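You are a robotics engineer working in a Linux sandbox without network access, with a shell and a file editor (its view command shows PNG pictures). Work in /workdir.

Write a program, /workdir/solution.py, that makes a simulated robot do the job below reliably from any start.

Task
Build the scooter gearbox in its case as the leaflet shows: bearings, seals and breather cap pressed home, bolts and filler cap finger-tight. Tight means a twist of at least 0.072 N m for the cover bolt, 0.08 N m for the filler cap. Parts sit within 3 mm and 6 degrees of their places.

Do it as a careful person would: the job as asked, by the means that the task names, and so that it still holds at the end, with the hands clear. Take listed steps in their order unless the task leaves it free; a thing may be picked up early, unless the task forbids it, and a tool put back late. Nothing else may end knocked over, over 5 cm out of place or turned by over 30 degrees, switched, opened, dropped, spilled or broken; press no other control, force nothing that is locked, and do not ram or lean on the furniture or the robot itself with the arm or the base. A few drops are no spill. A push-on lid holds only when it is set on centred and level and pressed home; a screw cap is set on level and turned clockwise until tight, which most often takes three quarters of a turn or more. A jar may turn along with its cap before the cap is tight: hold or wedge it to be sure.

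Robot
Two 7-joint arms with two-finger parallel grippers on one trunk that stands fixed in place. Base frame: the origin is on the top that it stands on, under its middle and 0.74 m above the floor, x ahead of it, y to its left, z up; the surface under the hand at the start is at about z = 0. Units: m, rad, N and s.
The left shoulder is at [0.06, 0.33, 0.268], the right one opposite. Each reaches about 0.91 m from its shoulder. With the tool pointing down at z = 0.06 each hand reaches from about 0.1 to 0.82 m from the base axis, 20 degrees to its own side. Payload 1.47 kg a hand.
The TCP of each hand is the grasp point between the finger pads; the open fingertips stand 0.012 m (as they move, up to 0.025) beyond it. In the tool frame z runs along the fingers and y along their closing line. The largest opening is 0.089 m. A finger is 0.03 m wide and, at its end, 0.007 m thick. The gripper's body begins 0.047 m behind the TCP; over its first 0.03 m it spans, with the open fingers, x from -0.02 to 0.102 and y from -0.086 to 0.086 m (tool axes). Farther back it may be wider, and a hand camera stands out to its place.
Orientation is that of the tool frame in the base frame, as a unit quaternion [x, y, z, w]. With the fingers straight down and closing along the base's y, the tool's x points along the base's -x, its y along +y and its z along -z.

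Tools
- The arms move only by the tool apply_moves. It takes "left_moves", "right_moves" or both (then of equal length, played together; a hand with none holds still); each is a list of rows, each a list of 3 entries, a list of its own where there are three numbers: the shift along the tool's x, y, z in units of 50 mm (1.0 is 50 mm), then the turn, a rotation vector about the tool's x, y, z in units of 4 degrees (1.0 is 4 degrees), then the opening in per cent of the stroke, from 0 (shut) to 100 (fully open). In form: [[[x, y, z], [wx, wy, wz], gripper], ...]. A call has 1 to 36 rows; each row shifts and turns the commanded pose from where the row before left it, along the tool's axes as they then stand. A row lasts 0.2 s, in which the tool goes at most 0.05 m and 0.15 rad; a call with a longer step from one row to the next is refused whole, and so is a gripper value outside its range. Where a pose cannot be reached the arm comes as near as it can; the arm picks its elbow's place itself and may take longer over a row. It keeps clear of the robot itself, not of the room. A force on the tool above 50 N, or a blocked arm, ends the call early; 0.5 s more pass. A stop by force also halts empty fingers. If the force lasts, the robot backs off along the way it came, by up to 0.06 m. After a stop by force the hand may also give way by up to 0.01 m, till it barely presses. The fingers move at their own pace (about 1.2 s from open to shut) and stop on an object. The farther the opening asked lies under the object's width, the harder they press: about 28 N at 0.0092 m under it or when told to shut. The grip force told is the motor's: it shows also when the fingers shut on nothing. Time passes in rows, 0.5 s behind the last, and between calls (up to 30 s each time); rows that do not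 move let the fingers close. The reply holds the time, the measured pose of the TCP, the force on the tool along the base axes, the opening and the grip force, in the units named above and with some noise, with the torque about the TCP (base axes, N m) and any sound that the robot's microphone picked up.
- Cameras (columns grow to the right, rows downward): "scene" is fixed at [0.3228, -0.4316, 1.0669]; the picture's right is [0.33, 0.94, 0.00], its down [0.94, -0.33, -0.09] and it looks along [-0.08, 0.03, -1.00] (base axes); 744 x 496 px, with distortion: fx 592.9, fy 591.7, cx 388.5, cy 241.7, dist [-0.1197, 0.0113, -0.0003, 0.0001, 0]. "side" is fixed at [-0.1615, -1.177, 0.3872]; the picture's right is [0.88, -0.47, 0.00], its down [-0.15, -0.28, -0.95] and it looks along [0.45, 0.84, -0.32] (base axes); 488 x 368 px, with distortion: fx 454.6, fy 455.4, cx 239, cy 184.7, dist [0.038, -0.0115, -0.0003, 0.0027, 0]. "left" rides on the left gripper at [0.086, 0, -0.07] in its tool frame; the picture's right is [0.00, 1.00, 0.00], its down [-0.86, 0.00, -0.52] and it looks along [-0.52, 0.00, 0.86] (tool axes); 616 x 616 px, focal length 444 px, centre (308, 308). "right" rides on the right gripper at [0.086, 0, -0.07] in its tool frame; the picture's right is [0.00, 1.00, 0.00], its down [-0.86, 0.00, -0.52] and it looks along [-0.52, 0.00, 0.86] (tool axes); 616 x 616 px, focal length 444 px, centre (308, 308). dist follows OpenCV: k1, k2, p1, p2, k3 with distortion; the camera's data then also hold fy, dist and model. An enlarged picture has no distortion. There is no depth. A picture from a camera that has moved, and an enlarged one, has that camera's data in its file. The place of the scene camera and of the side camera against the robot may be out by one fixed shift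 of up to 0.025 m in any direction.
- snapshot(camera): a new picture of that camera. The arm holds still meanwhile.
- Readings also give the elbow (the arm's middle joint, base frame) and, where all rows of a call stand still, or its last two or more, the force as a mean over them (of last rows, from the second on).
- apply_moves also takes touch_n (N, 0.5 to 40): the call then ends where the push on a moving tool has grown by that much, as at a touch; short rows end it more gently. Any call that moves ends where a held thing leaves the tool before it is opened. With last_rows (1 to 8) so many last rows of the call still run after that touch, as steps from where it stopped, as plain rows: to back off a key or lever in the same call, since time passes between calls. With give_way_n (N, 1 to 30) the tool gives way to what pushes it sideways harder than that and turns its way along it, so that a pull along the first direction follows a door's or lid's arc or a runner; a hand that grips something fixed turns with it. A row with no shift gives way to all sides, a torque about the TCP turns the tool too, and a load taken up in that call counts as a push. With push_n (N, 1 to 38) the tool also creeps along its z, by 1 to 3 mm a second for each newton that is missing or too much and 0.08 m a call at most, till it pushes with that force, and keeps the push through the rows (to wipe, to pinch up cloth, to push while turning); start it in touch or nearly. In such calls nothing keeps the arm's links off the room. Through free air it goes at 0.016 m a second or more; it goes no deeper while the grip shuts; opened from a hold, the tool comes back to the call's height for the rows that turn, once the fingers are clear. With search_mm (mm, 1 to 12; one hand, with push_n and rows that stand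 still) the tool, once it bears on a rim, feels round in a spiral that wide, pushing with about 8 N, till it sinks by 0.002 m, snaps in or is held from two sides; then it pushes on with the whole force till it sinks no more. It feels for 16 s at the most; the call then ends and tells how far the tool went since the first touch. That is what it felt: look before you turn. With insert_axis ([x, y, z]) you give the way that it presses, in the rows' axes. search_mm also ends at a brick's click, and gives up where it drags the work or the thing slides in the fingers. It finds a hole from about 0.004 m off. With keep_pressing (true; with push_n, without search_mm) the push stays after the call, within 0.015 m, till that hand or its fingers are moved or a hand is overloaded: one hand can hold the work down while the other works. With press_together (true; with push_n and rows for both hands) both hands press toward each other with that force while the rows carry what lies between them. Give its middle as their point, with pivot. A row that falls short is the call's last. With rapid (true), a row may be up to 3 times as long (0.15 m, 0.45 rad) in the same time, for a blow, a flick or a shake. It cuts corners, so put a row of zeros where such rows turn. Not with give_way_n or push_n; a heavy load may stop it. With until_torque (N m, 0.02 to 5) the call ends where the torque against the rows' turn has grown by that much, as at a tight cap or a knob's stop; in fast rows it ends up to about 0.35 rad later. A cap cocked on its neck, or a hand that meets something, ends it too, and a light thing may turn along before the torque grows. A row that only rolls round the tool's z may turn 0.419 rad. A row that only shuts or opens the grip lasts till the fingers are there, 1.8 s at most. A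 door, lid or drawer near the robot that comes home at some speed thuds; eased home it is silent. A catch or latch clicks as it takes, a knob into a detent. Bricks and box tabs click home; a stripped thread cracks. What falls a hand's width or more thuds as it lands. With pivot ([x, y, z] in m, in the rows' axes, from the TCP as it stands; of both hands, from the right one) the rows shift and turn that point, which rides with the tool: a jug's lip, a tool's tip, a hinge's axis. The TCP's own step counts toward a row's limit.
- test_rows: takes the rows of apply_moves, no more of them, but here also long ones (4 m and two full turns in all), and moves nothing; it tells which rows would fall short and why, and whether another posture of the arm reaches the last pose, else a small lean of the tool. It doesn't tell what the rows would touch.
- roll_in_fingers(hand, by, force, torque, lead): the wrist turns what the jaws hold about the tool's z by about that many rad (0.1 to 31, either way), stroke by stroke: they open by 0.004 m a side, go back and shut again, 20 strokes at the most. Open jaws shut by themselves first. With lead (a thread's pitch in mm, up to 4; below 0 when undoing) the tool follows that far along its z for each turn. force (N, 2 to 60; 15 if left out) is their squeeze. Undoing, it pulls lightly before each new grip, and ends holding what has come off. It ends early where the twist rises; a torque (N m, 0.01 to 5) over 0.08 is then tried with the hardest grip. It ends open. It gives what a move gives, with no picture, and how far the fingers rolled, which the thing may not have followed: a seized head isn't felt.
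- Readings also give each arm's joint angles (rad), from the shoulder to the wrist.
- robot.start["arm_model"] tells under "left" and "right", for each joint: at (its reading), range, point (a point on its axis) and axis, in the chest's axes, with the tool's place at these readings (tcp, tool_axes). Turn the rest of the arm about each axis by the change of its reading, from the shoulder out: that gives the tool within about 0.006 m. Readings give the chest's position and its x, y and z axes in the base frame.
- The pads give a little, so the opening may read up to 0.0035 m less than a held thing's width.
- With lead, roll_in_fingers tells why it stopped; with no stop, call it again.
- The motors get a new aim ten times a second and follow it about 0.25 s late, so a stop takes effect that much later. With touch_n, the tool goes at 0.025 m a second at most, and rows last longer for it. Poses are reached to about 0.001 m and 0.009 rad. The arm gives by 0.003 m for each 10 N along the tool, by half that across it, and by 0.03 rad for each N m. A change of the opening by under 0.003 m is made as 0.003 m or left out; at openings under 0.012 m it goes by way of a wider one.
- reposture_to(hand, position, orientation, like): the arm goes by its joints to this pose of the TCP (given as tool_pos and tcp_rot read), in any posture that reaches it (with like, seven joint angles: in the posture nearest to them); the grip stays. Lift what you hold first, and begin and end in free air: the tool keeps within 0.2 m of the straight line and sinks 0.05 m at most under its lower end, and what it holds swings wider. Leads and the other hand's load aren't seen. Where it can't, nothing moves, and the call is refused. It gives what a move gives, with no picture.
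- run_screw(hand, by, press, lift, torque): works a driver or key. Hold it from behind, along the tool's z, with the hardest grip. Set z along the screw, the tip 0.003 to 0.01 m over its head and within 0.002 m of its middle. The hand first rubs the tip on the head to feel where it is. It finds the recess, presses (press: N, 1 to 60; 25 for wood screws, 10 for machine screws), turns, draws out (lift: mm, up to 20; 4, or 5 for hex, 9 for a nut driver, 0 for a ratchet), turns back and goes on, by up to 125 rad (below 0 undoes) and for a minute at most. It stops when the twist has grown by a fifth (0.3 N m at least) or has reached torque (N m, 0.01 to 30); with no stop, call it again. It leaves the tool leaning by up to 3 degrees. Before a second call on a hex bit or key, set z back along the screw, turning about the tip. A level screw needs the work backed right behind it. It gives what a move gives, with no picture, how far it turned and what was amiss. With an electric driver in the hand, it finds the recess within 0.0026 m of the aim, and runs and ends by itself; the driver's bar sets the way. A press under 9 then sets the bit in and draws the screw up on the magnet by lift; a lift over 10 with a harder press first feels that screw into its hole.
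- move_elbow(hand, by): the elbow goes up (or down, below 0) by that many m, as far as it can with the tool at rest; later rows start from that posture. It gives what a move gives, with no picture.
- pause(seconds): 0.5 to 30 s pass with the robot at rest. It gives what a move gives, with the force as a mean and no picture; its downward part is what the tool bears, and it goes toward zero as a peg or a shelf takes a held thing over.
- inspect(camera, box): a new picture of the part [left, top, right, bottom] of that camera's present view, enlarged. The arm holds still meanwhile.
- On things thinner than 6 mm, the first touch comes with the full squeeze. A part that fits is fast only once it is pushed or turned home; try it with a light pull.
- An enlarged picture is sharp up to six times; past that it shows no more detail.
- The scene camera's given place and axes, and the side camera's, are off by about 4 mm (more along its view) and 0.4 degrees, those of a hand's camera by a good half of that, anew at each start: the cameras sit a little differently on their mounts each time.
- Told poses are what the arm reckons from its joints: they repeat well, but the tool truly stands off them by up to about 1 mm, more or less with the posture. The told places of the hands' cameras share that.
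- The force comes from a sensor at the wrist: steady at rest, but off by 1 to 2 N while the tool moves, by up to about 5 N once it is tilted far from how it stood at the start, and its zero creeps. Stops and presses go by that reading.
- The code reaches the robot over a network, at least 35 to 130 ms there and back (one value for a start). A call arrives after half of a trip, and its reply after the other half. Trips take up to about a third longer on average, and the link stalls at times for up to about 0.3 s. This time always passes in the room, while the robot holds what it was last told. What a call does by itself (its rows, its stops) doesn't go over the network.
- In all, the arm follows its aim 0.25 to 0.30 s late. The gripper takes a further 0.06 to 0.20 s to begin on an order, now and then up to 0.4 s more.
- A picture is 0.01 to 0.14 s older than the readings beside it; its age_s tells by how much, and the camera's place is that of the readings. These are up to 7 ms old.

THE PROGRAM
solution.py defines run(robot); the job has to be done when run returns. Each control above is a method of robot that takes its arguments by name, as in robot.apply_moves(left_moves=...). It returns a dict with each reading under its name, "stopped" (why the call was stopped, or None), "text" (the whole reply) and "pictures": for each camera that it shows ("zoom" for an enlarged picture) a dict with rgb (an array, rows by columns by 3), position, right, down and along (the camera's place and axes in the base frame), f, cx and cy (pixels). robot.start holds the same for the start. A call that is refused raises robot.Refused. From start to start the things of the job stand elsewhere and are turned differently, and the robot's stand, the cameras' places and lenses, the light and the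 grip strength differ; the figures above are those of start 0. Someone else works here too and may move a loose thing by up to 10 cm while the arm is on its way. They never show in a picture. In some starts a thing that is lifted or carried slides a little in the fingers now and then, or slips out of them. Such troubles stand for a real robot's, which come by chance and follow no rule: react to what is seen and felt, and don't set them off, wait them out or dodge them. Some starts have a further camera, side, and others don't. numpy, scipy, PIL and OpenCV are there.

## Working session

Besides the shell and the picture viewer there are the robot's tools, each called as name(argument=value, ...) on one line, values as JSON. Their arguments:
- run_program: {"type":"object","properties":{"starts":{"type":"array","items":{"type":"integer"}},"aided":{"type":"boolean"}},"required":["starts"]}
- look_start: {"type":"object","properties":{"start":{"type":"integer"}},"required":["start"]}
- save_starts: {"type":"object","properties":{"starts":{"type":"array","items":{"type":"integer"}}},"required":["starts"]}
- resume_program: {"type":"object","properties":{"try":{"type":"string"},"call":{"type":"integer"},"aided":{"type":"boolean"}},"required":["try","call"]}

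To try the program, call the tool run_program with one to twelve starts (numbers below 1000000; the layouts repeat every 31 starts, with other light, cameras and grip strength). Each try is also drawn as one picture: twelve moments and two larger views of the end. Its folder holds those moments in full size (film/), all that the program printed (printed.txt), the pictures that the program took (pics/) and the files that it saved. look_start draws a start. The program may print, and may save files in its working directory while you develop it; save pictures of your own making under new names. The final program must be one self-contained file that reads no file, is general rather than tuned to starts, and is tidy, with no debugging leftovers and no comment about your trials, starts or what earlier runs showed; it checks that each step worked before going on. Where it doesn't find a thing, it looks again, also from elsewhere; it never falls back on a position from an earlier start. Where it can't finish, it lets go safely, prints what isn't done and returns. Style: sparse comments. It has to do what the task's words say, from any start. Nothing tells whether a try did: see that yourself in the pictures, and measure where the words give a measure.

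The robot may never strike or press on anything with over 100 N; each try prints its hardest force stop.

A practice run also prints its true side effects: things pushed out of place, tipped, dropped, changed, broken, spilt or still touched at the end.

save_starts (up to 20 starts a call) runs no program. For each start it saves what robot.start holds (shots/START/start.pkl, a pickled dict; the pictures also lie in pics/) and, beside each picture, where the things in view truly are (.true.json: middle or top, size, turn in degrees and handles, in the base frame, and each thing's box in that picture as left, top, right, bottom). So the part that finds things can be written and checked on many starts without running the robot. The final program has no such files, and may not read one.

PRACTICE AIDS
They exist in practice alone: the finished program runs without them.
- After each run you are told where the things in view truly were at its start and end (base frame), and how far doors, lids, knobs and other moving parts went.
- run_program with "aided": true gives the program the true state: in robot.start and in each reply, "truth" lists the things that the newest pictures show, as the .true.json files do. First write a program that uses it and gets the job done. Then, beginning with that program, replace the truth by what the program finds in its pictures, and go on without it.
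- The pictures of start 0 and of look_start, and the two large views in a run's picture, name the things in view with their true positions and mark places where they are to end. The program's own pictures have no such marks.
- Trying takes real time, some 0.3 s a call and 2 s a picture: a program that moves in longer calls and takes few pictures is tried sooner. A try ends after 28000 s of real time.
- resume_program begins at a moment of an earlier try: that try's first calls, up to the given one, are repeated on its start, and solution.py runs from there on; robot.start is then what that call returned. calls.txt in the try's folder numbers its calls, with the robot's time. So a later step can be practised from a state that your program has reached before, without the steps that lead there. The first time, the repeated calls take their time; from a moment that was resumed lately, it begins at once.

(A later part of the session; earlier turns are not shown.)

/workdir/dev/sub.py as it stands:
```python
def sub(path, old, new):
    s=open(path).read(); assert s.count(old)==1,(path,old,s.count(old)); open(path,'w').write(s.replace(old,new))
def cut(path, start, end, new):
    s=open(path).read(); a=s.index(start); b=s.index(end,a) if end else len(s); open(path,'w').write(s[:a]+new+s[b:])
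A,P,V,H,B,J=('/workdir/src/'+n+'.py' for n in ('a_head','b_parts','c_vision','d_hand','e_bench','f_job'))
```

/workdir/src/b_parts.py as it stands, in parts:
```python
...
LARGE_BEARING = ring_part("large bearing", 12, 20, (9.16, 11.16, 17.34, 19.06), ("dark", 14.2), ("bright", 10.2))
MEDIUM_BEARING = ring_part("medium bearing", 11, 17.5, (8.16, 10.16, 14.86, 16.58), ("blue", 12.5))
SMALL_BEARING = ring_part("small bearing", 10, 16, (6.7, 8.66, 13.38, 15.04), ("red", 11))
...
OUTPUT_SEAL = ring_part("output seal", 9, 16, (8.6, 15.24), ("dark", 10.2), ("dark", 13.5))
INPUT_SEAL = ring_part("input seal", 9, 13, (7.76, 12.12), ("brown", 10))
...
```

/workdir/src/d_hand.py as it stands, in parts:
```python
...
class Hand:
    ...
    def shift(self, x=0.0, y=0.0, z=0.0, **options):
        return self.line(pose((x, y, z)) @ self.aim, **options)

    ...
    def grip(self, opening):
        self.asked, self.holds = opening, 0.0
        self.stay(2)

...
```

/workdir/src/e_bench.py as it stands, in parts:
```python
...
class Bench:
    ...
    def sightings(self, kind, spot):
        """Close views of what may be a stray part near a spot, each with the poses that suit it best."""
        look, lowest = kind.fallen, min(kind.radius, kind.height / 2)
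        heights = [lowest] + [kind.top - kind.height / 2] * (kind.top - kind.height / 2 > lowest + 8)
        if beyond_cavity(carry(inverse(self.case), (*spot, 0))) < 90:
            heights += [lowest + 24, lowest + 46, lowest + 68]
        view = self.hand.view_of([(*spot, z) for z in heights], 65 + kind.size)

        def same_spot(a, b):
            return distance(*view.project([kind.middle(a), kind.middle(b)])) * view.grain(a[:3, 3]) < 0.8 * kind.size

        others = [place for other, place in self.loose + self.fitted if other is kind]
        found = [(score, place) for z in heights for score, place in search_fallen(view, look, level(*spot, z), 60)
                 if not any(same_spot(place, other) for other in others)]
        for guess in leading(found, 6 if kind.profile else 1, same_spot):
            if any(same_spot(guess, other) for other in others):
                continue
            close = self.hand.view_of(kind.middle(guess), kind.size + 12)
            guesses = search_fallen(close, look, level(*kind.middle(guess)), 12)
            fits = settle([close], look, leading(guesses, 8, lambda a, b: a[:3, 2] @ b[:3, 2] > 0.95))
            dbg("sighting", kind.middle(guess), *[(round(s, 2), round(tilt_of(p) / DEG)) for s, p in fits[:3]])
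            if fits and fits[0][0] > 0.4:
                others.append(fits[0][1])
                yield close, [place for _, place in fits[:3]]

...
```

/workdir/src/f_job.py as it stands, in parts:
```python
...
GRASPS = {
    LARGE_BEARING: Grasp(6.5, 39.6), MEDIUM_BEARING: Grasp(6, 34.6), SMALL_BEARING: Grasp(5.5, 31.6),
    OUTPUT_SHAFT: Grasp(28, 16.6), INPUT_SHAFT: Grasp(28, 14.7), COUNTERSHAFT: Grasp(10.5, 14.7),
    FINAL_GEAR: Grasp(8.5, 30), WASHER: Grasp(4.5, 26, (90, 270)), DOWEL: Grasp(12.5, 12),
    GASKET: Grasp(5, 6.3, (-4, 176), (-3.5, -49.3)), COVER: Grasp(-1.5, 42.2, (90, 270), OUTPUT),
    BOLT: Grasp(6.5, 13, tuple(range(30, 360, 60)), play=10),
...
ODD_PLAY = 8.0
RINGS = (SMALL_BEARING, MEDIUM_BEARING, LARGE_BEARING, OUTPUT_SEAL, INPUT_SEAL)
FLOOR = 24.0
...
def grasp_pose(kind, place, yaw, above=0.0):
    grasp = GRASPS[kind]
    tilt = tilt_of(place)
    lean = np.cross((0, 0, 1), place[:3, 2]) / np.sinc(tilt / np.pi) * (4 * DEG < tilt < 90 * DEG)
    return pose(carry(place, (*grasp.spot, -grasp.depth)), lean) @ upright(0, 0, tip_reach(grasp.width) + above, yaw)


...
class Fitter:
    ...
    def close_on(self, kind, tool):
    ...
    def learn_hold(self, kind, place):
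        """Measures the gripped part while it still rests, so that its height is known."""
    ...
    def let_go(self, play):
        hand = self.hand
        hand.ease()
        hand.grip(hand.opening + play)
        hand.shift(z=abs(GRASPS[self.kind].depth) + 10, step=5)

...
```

```bash
cd /workdir; sed -n 330,640p src/f_job.py; cat src/g_run.py
```

```text
            miss = carry(hand.pose, foot) - carry(tool, foot)
            dbg("lined", miss)
            if np.hypot(*miss[:2]) < 0.4:
                break
            aim = pose(miss * (-0.5, -0.5, 0)) @ aim
            hand.shift(z=3)

    def feed(self, home, stop, limit):
        """Lowers the part in small steps, giving way sideways, until it is down to stop over its home or it bears."""
        hand, free = self.hand, self.free
        for _ in range(int(self.over(home) - stop) + 8):
            push = hand.force - free
            if self.over(home) < stop + 0.4 or push[2] > limit:
                break
            hand.shift(*0.2 * push[:2] * (np.hypot(*push[:2]) > 1), -1.3)
        dbg("fed", self.over(home), hand.force - free)

    def enter(self, home, yaw, gates, stop, limit, sweep=1.0):
        """Takes the part down through the gates, feeling round for each one at which it catches."""
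        hand = self.hand
        self.free = hand.force
        for number, (mouth, through) in enumerate(gates):
            for tried, (x, y) in enumerate(PROBES):
                if tried or not number:
                    shift = sweep * level(0, 0, 0, yaw)[:3, :2] @ (x, y)
                    self.line_up(self.holding_at(pose(shift) @ home, yaw, mouth + 2))
                elif self.over(home) > mouth + 4:
                    hand.shift(z=mouth + 2 - self.over(home), step=2, touch_n=4)
                self.feed(home, through - 1.2 if number + 1 < len(gates) else stop, limit)
                if self.over(home) < through:
                    break
                hand.ease()
                hand.shift(z=max(mouth + 5 - self.over(home), 3), step=2)
                self.check_hold()
            else:
                raise Trouble(f"the {self.kind.name} does not go into its seat")

    def let_go(self, play):
        hand = self.hand
        hand.ease()
        hand.grip(hand.opening + play)
        hand.shift(z=abs(GRASPS[self.kind].depth) + 10, step=5)

    def press(self, seat, home, yaw):
        """Presses a part home with the fingertips."""
        hand = self.hand
        tool = upright(*home[:3, 3] + (0, 0, tip_reach(seat.press)), yaw)
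        hand.grip(seat.press)
        if hand.tips > home[2, 3] + 30:
            hand.line(pose((0, 0, 20)) @ tool, step=10, touch_n=4)
        hand.line(pose((0, 0, -2)) @ tool, step=1.5, touch_n=4)
        dbg("touch", hand.tips - home[2, 3])
        for force in (15, 28, 38, 46, 49):
            if hand.snapped or force > 40 and hand.tips < home[2, 3] + 0.7:
                break
            hand.bear_down(force)
            dbg("press", hand.tips - home[2, 3], hand.force, hand.snapped)
        proud = hand.tips - home[2, 3]
        hand.ease()
        hand.shift(z=10, step=5)
        if not hand.snapped and proud > (2 if seat.kind is DOWEL else 1.2):
            raise Trouble(f"the {seat.kind.name} stands proud of its seat")

    def sight(self, kind, home, above):
        """The pose of a part that stands about so far above its home, and the share of its edges that show."""
        view = self.hand.view_of(carry(pose((0, 0, above)) @ home, kind.edges[:, :3]), 8)
        guesses = [pose((0, 0, above + step)) @ home for step in (0, -2, 2, 4)]
        if 0 < kind.period < np.pi:
            guesses = [best_turn(view, kind.edges, guess, kind.period)[1] for guess in guesses]
        place, share = max((fit([view], kind.edges, guess, leeway(kind, 0.5, 1, 0.01), (1.5, 0.7, 0.3)) for guess in guesses),
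                           key=lambda entry: entry[1])
        dbg("sight", kind.name, (place - home)[:3, 3], place[:2, 2] / DEG, share)
        return place, share

    def screw(self, seat, home, above):
        """Runs a part that stands so far above its home down its thread and tightens it."""
        hand, kind, stopped = self.hand, seat.kind, False
        hand.ease()
        for _ in range(9):
            if not hand.holds:
                hand.grip(GRASPS[kind].width + 8)
                place, share = self.sight(kind, home, above)
                if share < 0.3:
                    raise Trouble(f"the {kind.name} does not show in its hole")
                above = place[2, 3] - home[2, 3]
                yaw = yaw_of(hand.pose) + 60 * DEG * (hand.reading("joint angles")[6] > -1.8)
                hand.line(grasp_pose(kind, place, nearest_turn(kind, place, yaw)), step=3)
                if stopped and self.tighten():
                    hand.shift(z=GRASPS[kind].depth + 10, step=5)
                    return
            rolled, stopped = hand.roll(13, seat.lead)
            above = max(above - seat.lead * rolled / (2 * np.pi), 0)
        raise Trouble(f"the {kind.name} does not come tight")

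    def tighten(self):
        """Turns the part in small steps until it holds a steady twist."""
        hand, opening = self.hand, self.hand.opening
        twists, zero = [], hand.twist
        hand.grip(0)
        while len(twists) < 20 and not (len(twists) > 2 and min(twists[-3:]) > TIGHT):
            hand.line(hand.aim @ pose(turn=(0, 0, 1.5 * DEG)))
            twists.append(hand.twist - zero)
        dbg("twists", zero, np.array(twists), hand.opening)
        hand.grip(opening)
        return min(twists[-3:]) > TIGHT

    def confirm(self, seat, home):
        kind = seat.kind
        self.hand.rise_to(seat.height + (70 if kind.radius < 50 else 120), step=15)
        place, share = self.sight(kind, home, 0)
        felt = seat.lead or seat.press is not None
        if share < 0.35 or place[2, 3] > home[2, 3] + (3.5 if felt else 2) or tilt_of(place) > 4.5 * DEG:
            raise Trouble(f"the {kind.name} does not sit in its place")

    # Starting over

    def set_down(self, place, yaw):
        """Lowers the held part onto the table or into its stand and lets go of it."""
        hand = self.hand
        try:
            self.check_hold()
            self.enter(place, yaw, ((18, 3),), -1, 4, 1.5)
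        except Trouble:
            if not hand.holds:
                raise
            hand.line(self.holding_at(place, yaw, -2), step=1.5, touch_n=3)
        down = self.over(place) < 4
        self.let_go(6)
        if down:
            self.bench.loose.append((self.kind, place))
            hand.left_at = None

    def resting_place(self, rest):
        """A place and a yaw of the hand for setting down the held part, which will have the pose rest there."""
        kind, discs = self.kind, self.bench.obstacles(self.bench.case)
        stands = tilt_of(rest) < 45 * DEG
        if stands and (kind.raised or kind is BOLT):
            places = [self.origin[0] if self.origin else level(*self.bench.last_seen[kind])]
        else:
            places = [level(*spot, kind.height) for spot in FREE_SPOTS]
            places.sort(key=lambda place: -leeway_of(kind, place, discs[discs[:, 3] > 0]))

        def merit(option):
            tool = self.holding_at(*option)
            wrist_out = distance(wrist_of(tool), SHOULDER) - distance(tool[:3, 3], SHOULDER)
            top_out = (tool @ self.held @ rest)[:2, 2] @ (tool[:2, 3] - SHOULDER[:2]) / distance(tool[:3, 3], SHOULDER)
            return min(room(tool, self.hand.opening + 6, discs[discs[:, 3] > 0]), 15) - strain(tool) + wrist_out / 100 + 5 * top_out

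        return max(product(places[:6], np.arange(0, 360, 15) * DEG), key=merit)

    def set_right(self, kind, place, tool, rest):
        """Takes a part that lies badly with an odd grip and sets it down where and as it can be taken better."""
        hand = self.hand
        self.missed.append(tool)
        self.hover(kind, tool, cramped(tool), ODD_PLAY)
        self.close_on(kind, tool)
        self.held, self.seen = inverse(hand.pose) @ place @ inverse(rest), None
        self.held[1, 3] = 0
        self.lift()
        place, yaw = self.resting_place(rest)
        tool = self.holding_at(place, yaw)
        dbg("rest", place[:3, 3], yaw / DEG, tilt_of(rest) / DEG, tool[:3, 2])
        self.bench.go_over(pose((0, 0, 45)) @ tool, cramped(tool), 260)
        self.set_down(place, yaw)
        if tilt_of(rest) > 45 * DEG:
            self.bench.forget(place)
            hand.left_at = place[:3, 3]

    def comes_out(self, seat, yaw):
        """Tries a ring in its seat with a light pull; if it comes, the hand holds it."""
        hand, kind = self.hand, seat.kind
        hand.grip(GRASPS[kind].width + 4)
        self.close_on(kind, grasp_pose(kind, self.home, yaw, max(GRASPS[kind].depth + FLOOR - seat.height - 1.5, 0)))
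        self.learn_hold(kind, self.home)
        hand.holds = hand.opening
        if hand.shift(z=12, step=1.5, touch_n=6):
            self.let_go(3)
        return bool(hand.holds)

    def turn_over(self, kind):
        """Sets the held ring down where there is room and rolls it over onto its other face."""
        hand, width, discs = self.hand, GRASPS[kind].width, self.bench.obstacles(self.bench.case)
        discs = discs[discs[:, 3] > 0]

        def merit(option):
            tools = [tool for ends in rolling_poses(kind, *option) for tool in ends]
            gaps = [room(tool @ pose((0, 0, -back)), width + 6, discs) for tool in tools for back in (0, 100)]
            return min(*gaps, leeway_of(kind, option[0], discs) - 15, 20) - 3 * max(map(strain, tools))

        place, yaw = max(product([level(*spot, kind.height) for spot in FREE_SPOTS], np.arange(0, 360, 20) * DEG), key=merit)
        dbg("turn over", place[:3, 3], yaw / DEG, merit((place, yaw)))
        self.origin, self.released = (place, yaw), False
        hand.rise_to(self.bench.built_up + kind.height + 35, step=5)
        self.take_to(place, yaw, 30)
        self.set_down(place, yaw)
        self.bench.forget(place)
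        hand.left_at = place[:3, 3]
        hand.grip(width + 6)
        hand.through([pose((0, 0, 35)) @ tool for tool in (hand.aim, rolling_poses(kind, place, yaw)[0][0])])
        for start, end in rolling_poses(kind, self.look_closely(kind, place), yaw):
            hand.line(pose((0, 0, 4)) @ start, step=6, touch_n=4)
            hand.line(start, step=1.5, touch_n=3)
            hand.grip(0)
            dbg("rolling", hand.opening, hand.xyz - start[:3, 3], hand.force)
            if abs(hand.opening - width) > 2.5:
                break
            hand.through([pose((0, 0, 12)) @ tool for tool in (start, end)])
            hand.line(pose((0, 0, -2)) @ end, step=1.5, touch_n=2)
            hand.ease()
            dbg("rolled", hand.opening, hand.xyz - end[:3, 3], hand.force)
            hand.grip(width + 4)

    def back_off(self):
        """Puts back what the hand still holds and takes the open hand away."""
        hand = self.hand
        with suppress(Trouble):
            if hand.holds and self.seen is not None:
                hand.ease()
                hand.rise_to(self.bench.built_up + self.kind.height + 30, step=5)
                self.take_to(*self.origin, 30)
                self.set_down(*self.origin)
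        with suppress(Trouble):
            if hand.holds:
                hand.line(at_height(hand.aim, 30), step=5, touch_n=4)
        hand.holds = 0.0
        with suppress(Trouble):
            hand.ease()
            if not hand.asked:
                hand.grip(min(hand.opening + 6, STROKE))
            hand.line(drawn_back(hand.aim, 30), step=5)

    def revisit(self, seat):
        """The pose of a part that was let go at its seat, if it is still there."""
        kind, mouth = seat.kind, seat.gates[0][0]
        tool = self.at_seat(seat, 0)
        self.hover(kind, pose((0, 0, mouth)) @ tool, cramped(tool), GRASPS[kind].play)
        self.home = self.locate(seat)
        view = self.hand.view_of(carry(self.home, ((0, 0, 0), (0, 0, mouth))), kind.radius + 12)
        guesses = [pose((0, 0, z)) @ self.home for z in np.arange(0, mouth + 4, 4)]
        place, share = max((measure(view, kind, guess, 6, leeway(kind, 2, 2, 0.05)) for guess in guesses),
                           key=lambda entry: entry[1])
        dbg("revisit", (place - self.home)[:3, 3], place[:2, 2] / DEG, share)
        return place if share > 0.5 else None

    def find(self, seat):
        """Where the part is: at its seat if it was just let go there, where it has fallen, or where it was seen."""
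        released, self.released = self.released, False
        place = self.revisit(seat) if released else None
        if place is not None:
            return place
        if self.hand.left_at is not None:
            return self.bench.hunt(seat.kind, self.hand.left_at)
        return self.bench.where(seat.kind)

    def attempt(self, seat):
        hand, kind = self.hand, seat.kind
        place, yaw = self.find(seat), yaw_of(self.at_seat(seat, 0))
        dbg("found", kind.middle(place), tilt_of(place) / DEG)
        if seat.takes(place, self.home):
            self.hover(kind, grasp_pose(kind, place, yaw), cramped(self.at_seat(seat, 0)), GRASPS[kind].play)
        else:
            self.pick(seat, place)
            self.home = self.bring(seat, yaw)
            hand.snapped = False
            self.enter(self.home, yaw, seat.gates, seat.stop, seat.limit)
            place, self.released = hand.pose @ self.held, True
            if not seat.lead:
                self.let_go(3 if seat.height < CASE.top and seat.press is not None else 6)
        if seat.lead:
            self.screw(seat, self.home, (place - self.home)[2, 3])
        elif seat.press is not None:
            self.press(seat, self.home, yaw)
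            if kind in RINGS and not hand.snapped and self.comes_out(seat, yaw):
                self.turn_over(kind)
                raise Trouble(f"the {kind.name} did not hold and has been turned over")
        self.confirm(seat, self.home)

    def install(self, seat):
        hand, bench, kind = self.hand, self.bench, seat.kind
        self.home = bench.case @ level(*seat.spot, seat.height - CASE.top)
        self.origin, self.released, self.missed, hand.left_at, hand.snapped = None, False, [], None, False
        for _ in range(10):
            try:
                self.attempt(seat)
                break
            except (Trouble, hand.robot.Refused) as trouble:
                dbg("TROUBLE", trouble)
                print(f"{trouble}; starting over")
                self.back_off()
        else:
            raise GiveUp(f"the {kind.name} could not be fitted")
        bench.wanted[kind] -= 1
        bench.fitted.append((kind, self.home))
        bench.built_up = max(bench.built_up, seat.height)
        if kind.period > np.pi:
            bench.layer = (kind, seat.height)

    def prepare(self):
        for shift in (0, 30, -30):
            self.bench = Bench(self.hand)
            with suppress(Trouble):
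                self.bench.survey(shift)
                self.bench.calibrate()
                return self.bench.note_stands()
        raise GiveUp("the case could not be measured")


def run(robot):
    fitter, spare = Fitter(robot), Hand(robot, "left")
    remaining = list(SEATS)
    try:
        spare.rise_to(390)
        spare.line(upright(320, 170, 400, -20 * DEG))
        fitter.prepare()
        while remaining:
            fitter.install(remaining[0])
            remaining.pop(0)
    except (GiveUp, Trouble, robot.Refused) as trouble:
        print(f"Stopped: {trouble}. Not fitted: {', '.join(seat.kind.name for seat in remaining)}.")
        with suppress(robot.Refused):
            fitter.back_off()
    else:
        print("The gearbox is assembled.")
    with suppress(Trouble, robot.Refused):
        fitter.hand.rise_to(240)
```

```bash
cd /workdir; cat src/z_dev.py dev/full.py dev/build.py dev/final.py; cat dev/show.sh dev/seat.sh; ls; ls tries 2>/dev/null | tail -30
```

```text
import sys, time, json, pickle, base64, zlib
np.set_printoptions(precision=2, suppress=True, linewidth=200)
LOG = open('log.txt', 'w')
def fmt(a):
    if isinstance(a, (float, np.floating)): return f'{a:.2f}'
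    return str(a)
ERR = open('err.txt', 'w')
def dbg(*a):
    if a and isinstance(a[0], str) and a[0] == 'err': ERR.write(f'{SPY[0].n} ' + ' '.join(f'{x:.2f}' for x in np.r_[a[1], a[2]]) + '\n'); ERR.flush(); return
    LOG.write('   ' + ' '.join(fmt(x) for x in a) + '\n'); LOG.flush()
JOINTS = []
TRUTH = open('truth.jsonl', 'w')
class Spy:
    def __init__(self, robot, n):
        self._r, self.n = robot, n
        self.start, self.Refused = robot.start, robot.Refused
    def __getattr__(self, name):
        def call(**k):
            try: r = getattr(self._r, name)(**k)
            except self.Refused as e:
                LOG.write(f'{self.n} {name} REFUSED {e}\n'); raise
            self.n += 1
            if name in ('inspect', 'snapshot') and r.get('truth'):
                TRUTH.write(json.dumps(dict(n=self.n, t=[(t['name'], t['centre'], t['yaw'], t['tilt'], t['foot_top_z']) for t in r['truth']])) + '\n'); TRUTH.flush()
            s = f'{self.n} {name[:6]}'
            for key, v in k.items():
                if key.endswith('_moves'):
                    s += f' {key[0]}{len(v)} d={np.round(50*np.sum([x[0] for x in v],0),1)} w={np.round(4*np.sum([x[1] for x in v],0),1)} g={v[-1][2]*.888:.1f}'
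                elif key not in ('position', 'orientation', 'like', 'hand', 'camera'): s += f' {key}={v}'
            if 'right_tool_pos' in r and name not in ('inspect', 'snapshot'):
                R = Rotation.from_quat(r['right_tcp_rot']).as_matrix()
                s += f" -> t={r['t']:.0f} p={np.round(1000*np.array(r['right_tool_pos']),1)} yaw={yaw_of(R)/DEG:.1f} tilt={np.round(R[:2,2]/DEG,1)} F={np.round(r['right_force'],1)} T={np.round(r['right_torque'],2)} o={1000*r['right_opening']:.1f}/{r['right_grip_force']:.0f}"
                if JOINTS: s += f" q={np.round(r['right_joint angles'],2)}"
            if r.get('stopped'): s += " STOP " + r['stopped'].replace('the force on the tool changed by as much as was asked', 'touch').split('; the commanded pose now')[0]
            extra = [l for l in r['text'].split('\n') if l.strip() and not l.startswith(('t:', 'left_', 'right_', 'chest', 'truth', 'stopped')) and 'joints allow' not in l]
            if name not in ('inspect', 'snapshot') and extra: s += ' || ' + ' '.join(extra)[:400]
            LOG.write(s + '\n'); LOG.flush()
            return r
        return call
KINDS = {k.name: k for k in KIT}
def freeze(f):
    b = f.bench
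    d = dict(holds=f.hand.holds, lens=f.hand.lens, aim=f.hand.aim, mount=f.hand.mount, asked=f.hand.asked, held=f.held, kind=f.kind and f.kind.name,
             loose=[(k.name, p) for k, p in b.loose], wanted={k.name: n for k, n in b.wanted.items()},
             bench={k: v for k, v in vars(b).items() if k not in ('hand', 'loose', 'wanted')},
             own={k: v for k, v in vars(f).items() if k not in ('hand', 'bench', 'kind', 'held', 'other')})
    d['bench']['layer'] = (b.layer[0].name, b.layer[1]); d['left_at'] = f.hand.left_at
    d['bench']['fitted'] = [(k.name, p) for k, p in b.fitted]; d['bench']['last_seen'] = {k.name: p for k, p in b.last_seen.items()}
    return base64.b64encode(zlib.compress(pickle.dumps(d, 2))).decode()
def thaw(f, text):
    d = pickle.loads(zlib.decompress(base64.b64decode(text))); b = f.bench
    f.hand.lens = d.get('lens', pose((85.3, -0.39, -69.68), np.array([.05, .145, .087]) * DEG) @ pose(turn=Rotation.from_matrix(LENS_AXES).as_rotvec()))
    f.hand.holds = d.get('holds', 0.0); f.hand.aim = d['aim']; f.hand.mount[:] = d['mount']; f.hand.asked = d['asked']; f.held = d['held']; f.kind = KINDS.get(d['kind'])
    b.loose = [(KINDS[k], p) for k, p in d['loose']]; b.wanted = {KINDS[k]: n for k, n in d['wanted'].items()}
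    vars(b).update(d['bench']); vars(f).update(d['own'])
    b.layer = (KINDS.get(b.layer[0], b.layer[0]), b.layer[1]); f.hand.left_at = d.get('left_at')
    b.fitted = [(KINDS[k], p) for k, p in b.fitted]; b.last_seen = {KINDS[k]: p for k, p in b.last_seen.items()}
    if not b.fitted:
        b.forget(b.places(CASE)[0]); b.wanted[CASE] = 0; b.fitted = [(CASE, b.case)]
        left = dict(b.wanted)
        for seat in SEATS:
            if left[seat.kind] < KIT[seat.kind]: left[seat.kind] += 1; b.fitted.append((seat.kind, b.case @ level(*seat.spot, seat.height - CASE.top)))
        if b.places(INPUT_SHAFT) and b.places(OUTPUT_SHAFT): b.note_stands()
def mark(f, name):
    f.hand.stay(1)
    with open('state.jsonl', 'a') as o: o.write(json.dumps(dict(name=name, call=f.hand.robot.n, state=freeze(f))) + '\n')
    LOG.write(f'===== {name} at call {f.hand.robot.n}\n'); LOG.flush()
def begin(robot):
    f = Fitter(Spy(robot, RESUME['call'] if RESUME else 0))
    if RESUME: thaw(f, RESUME['state'])
    SPY.append(f.hand.robot)
    return f
def save(view, name, items=(), scale=1):
    im = np.ascontiguousarray(view.rgb[..., ::-1])
    im = cv2.resize(im, None, fx=scale, fy=scale, interpolation=cv2.INTER_CUBIC)
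    for edges, place in items:
        for u in view.sighted(edges, place)[2]:
            cv2.circle(im, tuple(np.round(((u + .5) * scale - .5) * 16).astype(int)), 12, (0, 255, 0), -1, cv2.LINE_AA, 4)
    cv2.imwrite(name + '.jpg', im)
_fit = fit
SPY = []
BEST = {}
def fit(views, edges, start, *a, **k):
    r = _fit(views, edges, start, *a, **k)
    if len(views) <= 2 and not (len(a) > 1 and tuple(a[1]) == (3, 1.5)) and SPY and r[1] > BEST.get(SPY[0].n, -1):
        BEST[SPY[0].n] = r[1]
        save(views[0], f'fit_{SPY[0].n:04d}', [(edges, r[0])])
        with open('fits.jsonl', 'a') as o: o.write(json.dumps(dict(n=SPY[0].n, kind=[k.name for k in KIT if k.edges is edges], by=sys._getframe(1).f_code.co_name, start=start.tolist(), found=r[0].tolist(), share=r[1], told=views[0].told.tolist(), tool=views[0].tool.tolist(), mount=views[0].mount.tolist(), others=[v.told.tolist() for v in views[1:]])) + '\n')
    return r

def tr(f, *names):
    for t in f.hand.robot.snapshot(camera='right').get('truth', []):
        if any(n in t['name'] for n in names): dbg('T', t['name'], t['centre'], t['yaw'], t['tilt'], t['foot_top_z'])

START0 = {'arm_model': {'left': {'at': [0.71681, -0.08762, 0.23143, 1.73817, 0.02007, 1.48842, -2.19545], 'range': [[-3.05433, 3.05433], [-2.02458, 2.05949], [-3.05433, 3.05433], [-0.05236, 3.15905], [-3.05433, 3.05433], [-1.65806, 3.10669], [-3.05433, 3.05433]], 'point': [[0.06, 0.33, 0.0], [0.06, 0.33, 0.0], [0.0407, 0.3468, 0.2919], [0.0711, 0.3043, 0.2964], [0.2733, 0.0214, 0.3455], [0.2733, 0.0214, 0.3455], [0.3178, -0.0402, 0.2486]], 'axis': [[0.0, 0.0, -1.0], [0.657, 0.7539, 0.0], [0.066, -0.0575, -0.9962], [0.8118, 0.5836, 0.0201], [-0.5831, 0.8083, 0.0819], [0.811, 0.5851, 0.0], [-0.0003, 0.0003, 1.0]], 'slides': [False, False, False, False, False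, False, False], 'tcp': [0.3178, -0.0403, 0.0988], 'tool_axes': [[-1.0, -0.0003, -0.0003], [-0.0003, 1.0, -0.0003], [0.0003, -0.0003, -1.0]]}, 'right': {'at': [-1.5139, -0.2618, -0.03246, 1.97885, -0.0082, 1.42593, 1.59994], 'range': [[-3.05433, 3.05433], [-2.02458, 2.05949], [-3.05433, 3.05433], [-0.05236, 3.15905], [-3.05433, 3.05433], [-1.65806, 3.10669], [-3.05433, 3.05433]], 'point': [[0.06, -0.33, 0.0], [0.06, -0.33, 0.0], [0.0557, -0.2543, 0.283], [0.0569, -0.305, 0.2966], [0.0656, -0.655, 0.3234], [0.0656, -0.655, 0.3234], [0.0676, -0.7308, 0.2263]], 'axis': [[0.0, 0.0, 1.0], [0.9984, 0.0569, 0.0], [-0.0147, 0.2584, 0.9659], [0.9996, 0.0256, 0.0084], [0.0265, -0.989, -0.1458], [0.9996, 0.0267, 0.0003], [0.0003, 0.0015, -1.0]], 'slides': [False, False, False, False, False, False, False], 'tcp': [0.0677, -0.7306, 0.0765], 'tool_axes': [[-1.0, 0.0024, -0.0003], [0.0024, 1.0, 0.0015], [0.0003, 0.0015, -1.0]]}}, 'chest position': [-0.0, -0.0001, 0.2678]}
def dev_arm(side): return Arm(START0, side)

FUSE = [None]
_follow = Hand.follow
def follow(self, path, **options):
    """Forced drops for practice: the fingers open after so many rows of a carry."""
    if FUSE[0] is None or not self.holds: return _follow(self, path, **options)
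    if len(path) + 2 < FUSE[0] and sys._getframe(2).f_code.co_name != 'line_up':
        FUSE[0] -= len(path) + 2
        return _follow(self, path, **options)
    cut = int(np.clip(FUSE[0] - 1, 0, len(path) - 1)); FUSE[0] = None
    path = list(path[:cut + 3]) + [path[min(cut + 2, len(path) - 1)]] * 2
    poses = [self.aim] + path
    rows = [[list(np.round(s[:3, 3] / 50, 6)), list(np.round(turn_of(s) / (4 * DEG), 6)), 0.0 if i < cut else min(100.0, (self.holds + 12) / .888)]
            for i, s in enumerate(inverse(a) @ b for a, b in zip(poses, poses[1:]))]
    holds, self.holds = self.holds, 0.0
    self.use('apply_moves', right_moves=rows[:36]); self.aim = self.pose
    self.use('apply_moves', right_moves=[[[0, 0, 0], [0, 0, 0], min(100.0, (holds + 12) / .888)]] * 3)
    self.asked = self.opening
    dbg('DROPPED', poses[min(cut + 2, len(poses) - 1)][:3, 3])
    self.holds = 999; self.stay(1)
Hand.follow = follow
def dice(robot):
    return np.random.default_rng(zlib.crc32(robot.start['pictures']['scene']['rgb'].tobytes()))
def run(robot):
    f = begin(robot); hand = f.hand
    if not RESUME:
        left = Hand(hand.robot, 'left')
        left.rise_to(390); left.line(upright(320,170,400,-20*DEG))
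        f.prepare()
        mark(f, 's0')
    first = FIRST if 'FIRST' in globals() else int(RESUME['name'][1:]) if RESUME else 0
    try:
        for n, seat in list(enumerate(SEATS))[first:globals().get('LAST', 99)]:
            dbg('#####', n, seat.kind.name)
            f.install(seat)
            mark(f, f's{n + 1}')
        hand.rise_to(240)
        print('done')
    except (GiveUp, Trouble) as e:
        print('gave up at', n, e); dbg('GAVE UP', e)
    import resource; dbg('RSS', resource.getrusage(resource.RUSAGE_SELF).ru_maxrss // 1024)
"""build.py main.py [try mark]"""
import sys,json,glob
src=''.join(open(f).read() for f in sorted(glob.glob('/workdir/src/[a-y]_*.py')))
res=None
if len(sys.argv)>2:
    d=glob.glob(f'/workdir/runs/{sys.argv[2]}*')[0]
    res=[r for r in map(json.loads,open(d+'/state.jsonl')) if r['name']==sys.argv[3]][-1]
    print(d.split('/')[-1],'call',res['call'])
open('/workdir/solution.py','w').write(src+f'RESUME = {res!r}\n'+open('/workdir/src/z_dev.py').read()+open(sys.argv[1]).read())
import py_compile; py_compile.compile('/workdir/solution.py',cfile='/tmp/x.pyc',doraise=True)
"""Builds the tidy solution.py."""
import glob, re, py_compile
src = ''.join(open(f).read() for f in sorted(glob.glob('/workdir/src/[a-y]_*.py')))
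src = ''.join(l for l in src.splitlines(True) if not l.strip().startswith('dbg('))
src = src.replace(" if 'arm_model' in robot.start else dev_arm(side)", "")
assert 'dbg' not in src and 'dev_' not in src
open('/workdir/solution.py', 'w').write(src)
py_compile.compile('/workdir/solution.py', cfile='/tmp/x.pyc', doraise=True)
print(len(src.splitlines()), 'lines;', sum(len(l) > 120 for l in src.splitlines()), 'long')
#!/bin/bash
# show.sh run [from-call] [to-call]: condensed log
f=$(ls -d /workdir/runs/$1*|head -1)/log.txt
awk -v a=${2:-0} -v b=${3:-99999} '/^[0-9]+ /{n=$1} n>=a && n<=b' $f | grep -v -E '^[0-9]+ (inspec|snapsh|repost ->.*o=[0-9./]*$)' | sed -E 's/ w=\[-?0\. +-?0\. +-?0\. *\]//; s/ w=\[ *-?0\. +-?0\. +-?0\. *\]//; s/apply_ //; s/ +/ /g; s/stopped in row/row/; s/ \(right hand\)//' | cut -c1-${W:-220}
#!/bin/bash
# seat.sh run seat [pattern]: notes of one seat, each with the last call number
f=$(ls -d /workdir/runs/$1*|head -1)/log.txt
awk -v s=$2 '/^[0-9]+ /{n=$1} /##### /{on=($2==s)} on{ if ($0 ~ /^ /) print n $0; else print }' $f | grep -E "${3:-^[0-9]+   |STOP|reach|heard|roll_i}" | sed -E 's/ w=\[ *-?0\. +-?0\. +-?0\. *\]//; s/apply_ //; s/ +/ /g; s/stopped in row/row/; s/ \(right hand\)//; s/\[ /[/g' | cut -c1-${W:-200}
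dev
pics
runs
shots
solution.py
src
src_old
start0
```

```bash
cd /workdir; cat > /tmp/e.py <<'EOF'
exec(open('/workdir/dev/sub.py').read())
sub(J, '''        hand.grip(GRASPS[kind].width + 4)
        self.close_on(kind, grasp_pose(kind, self.home, yaw, max(GRASPS[kind].depth + FLOOR - seat.height - 1.5, 0)))
        self.learn_hold(kind, self.home)
        hand.holds = hand.opening
        if hand.shift(z=12, step=1.5, touch_n=6):
            self.let_go(3)
        return bool(hand.holds)
''', '''        hand.grip(GRASPS[kind].width + 4)
        with suppress(Trouble):
            self.close_on(kind, grasp_pose(kind, self.home, yaw, max(GRASPS[kind].depth + FLOOR - seat.height - 1.5, 0)))
            self.learn_hold(kind, self.home)
            hand.holds = hand.opening
            if not hand.shift(z=12, step=1.5, touch_n=6):
                return True
        self.let_go(3)
        return False
''')
sub(J, 'RINGS = (SMALL_BEARING, MEDIUM_BEARING, LARGE_BEARING, OUTPUT_SEAL, INPUT_SEAL)', 'PULLABLE = (LARGE_BEARING, OUTPUT_SEAL, INPUT_SEAL)')
sub(J, 'if kind in RINGS and not', 'if kind in PULLABLE and not')
sub(B, '''            if fits and fits[0][0] > 0.4:
''', '''            if fits and fits[0][0] > 0.4 and not any(same_spot(fits[0][1], other) for other in others):
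''')
EOF
python /tmp/e.py; python dev/build.py dev/full.py
```

```text
(no output)
```

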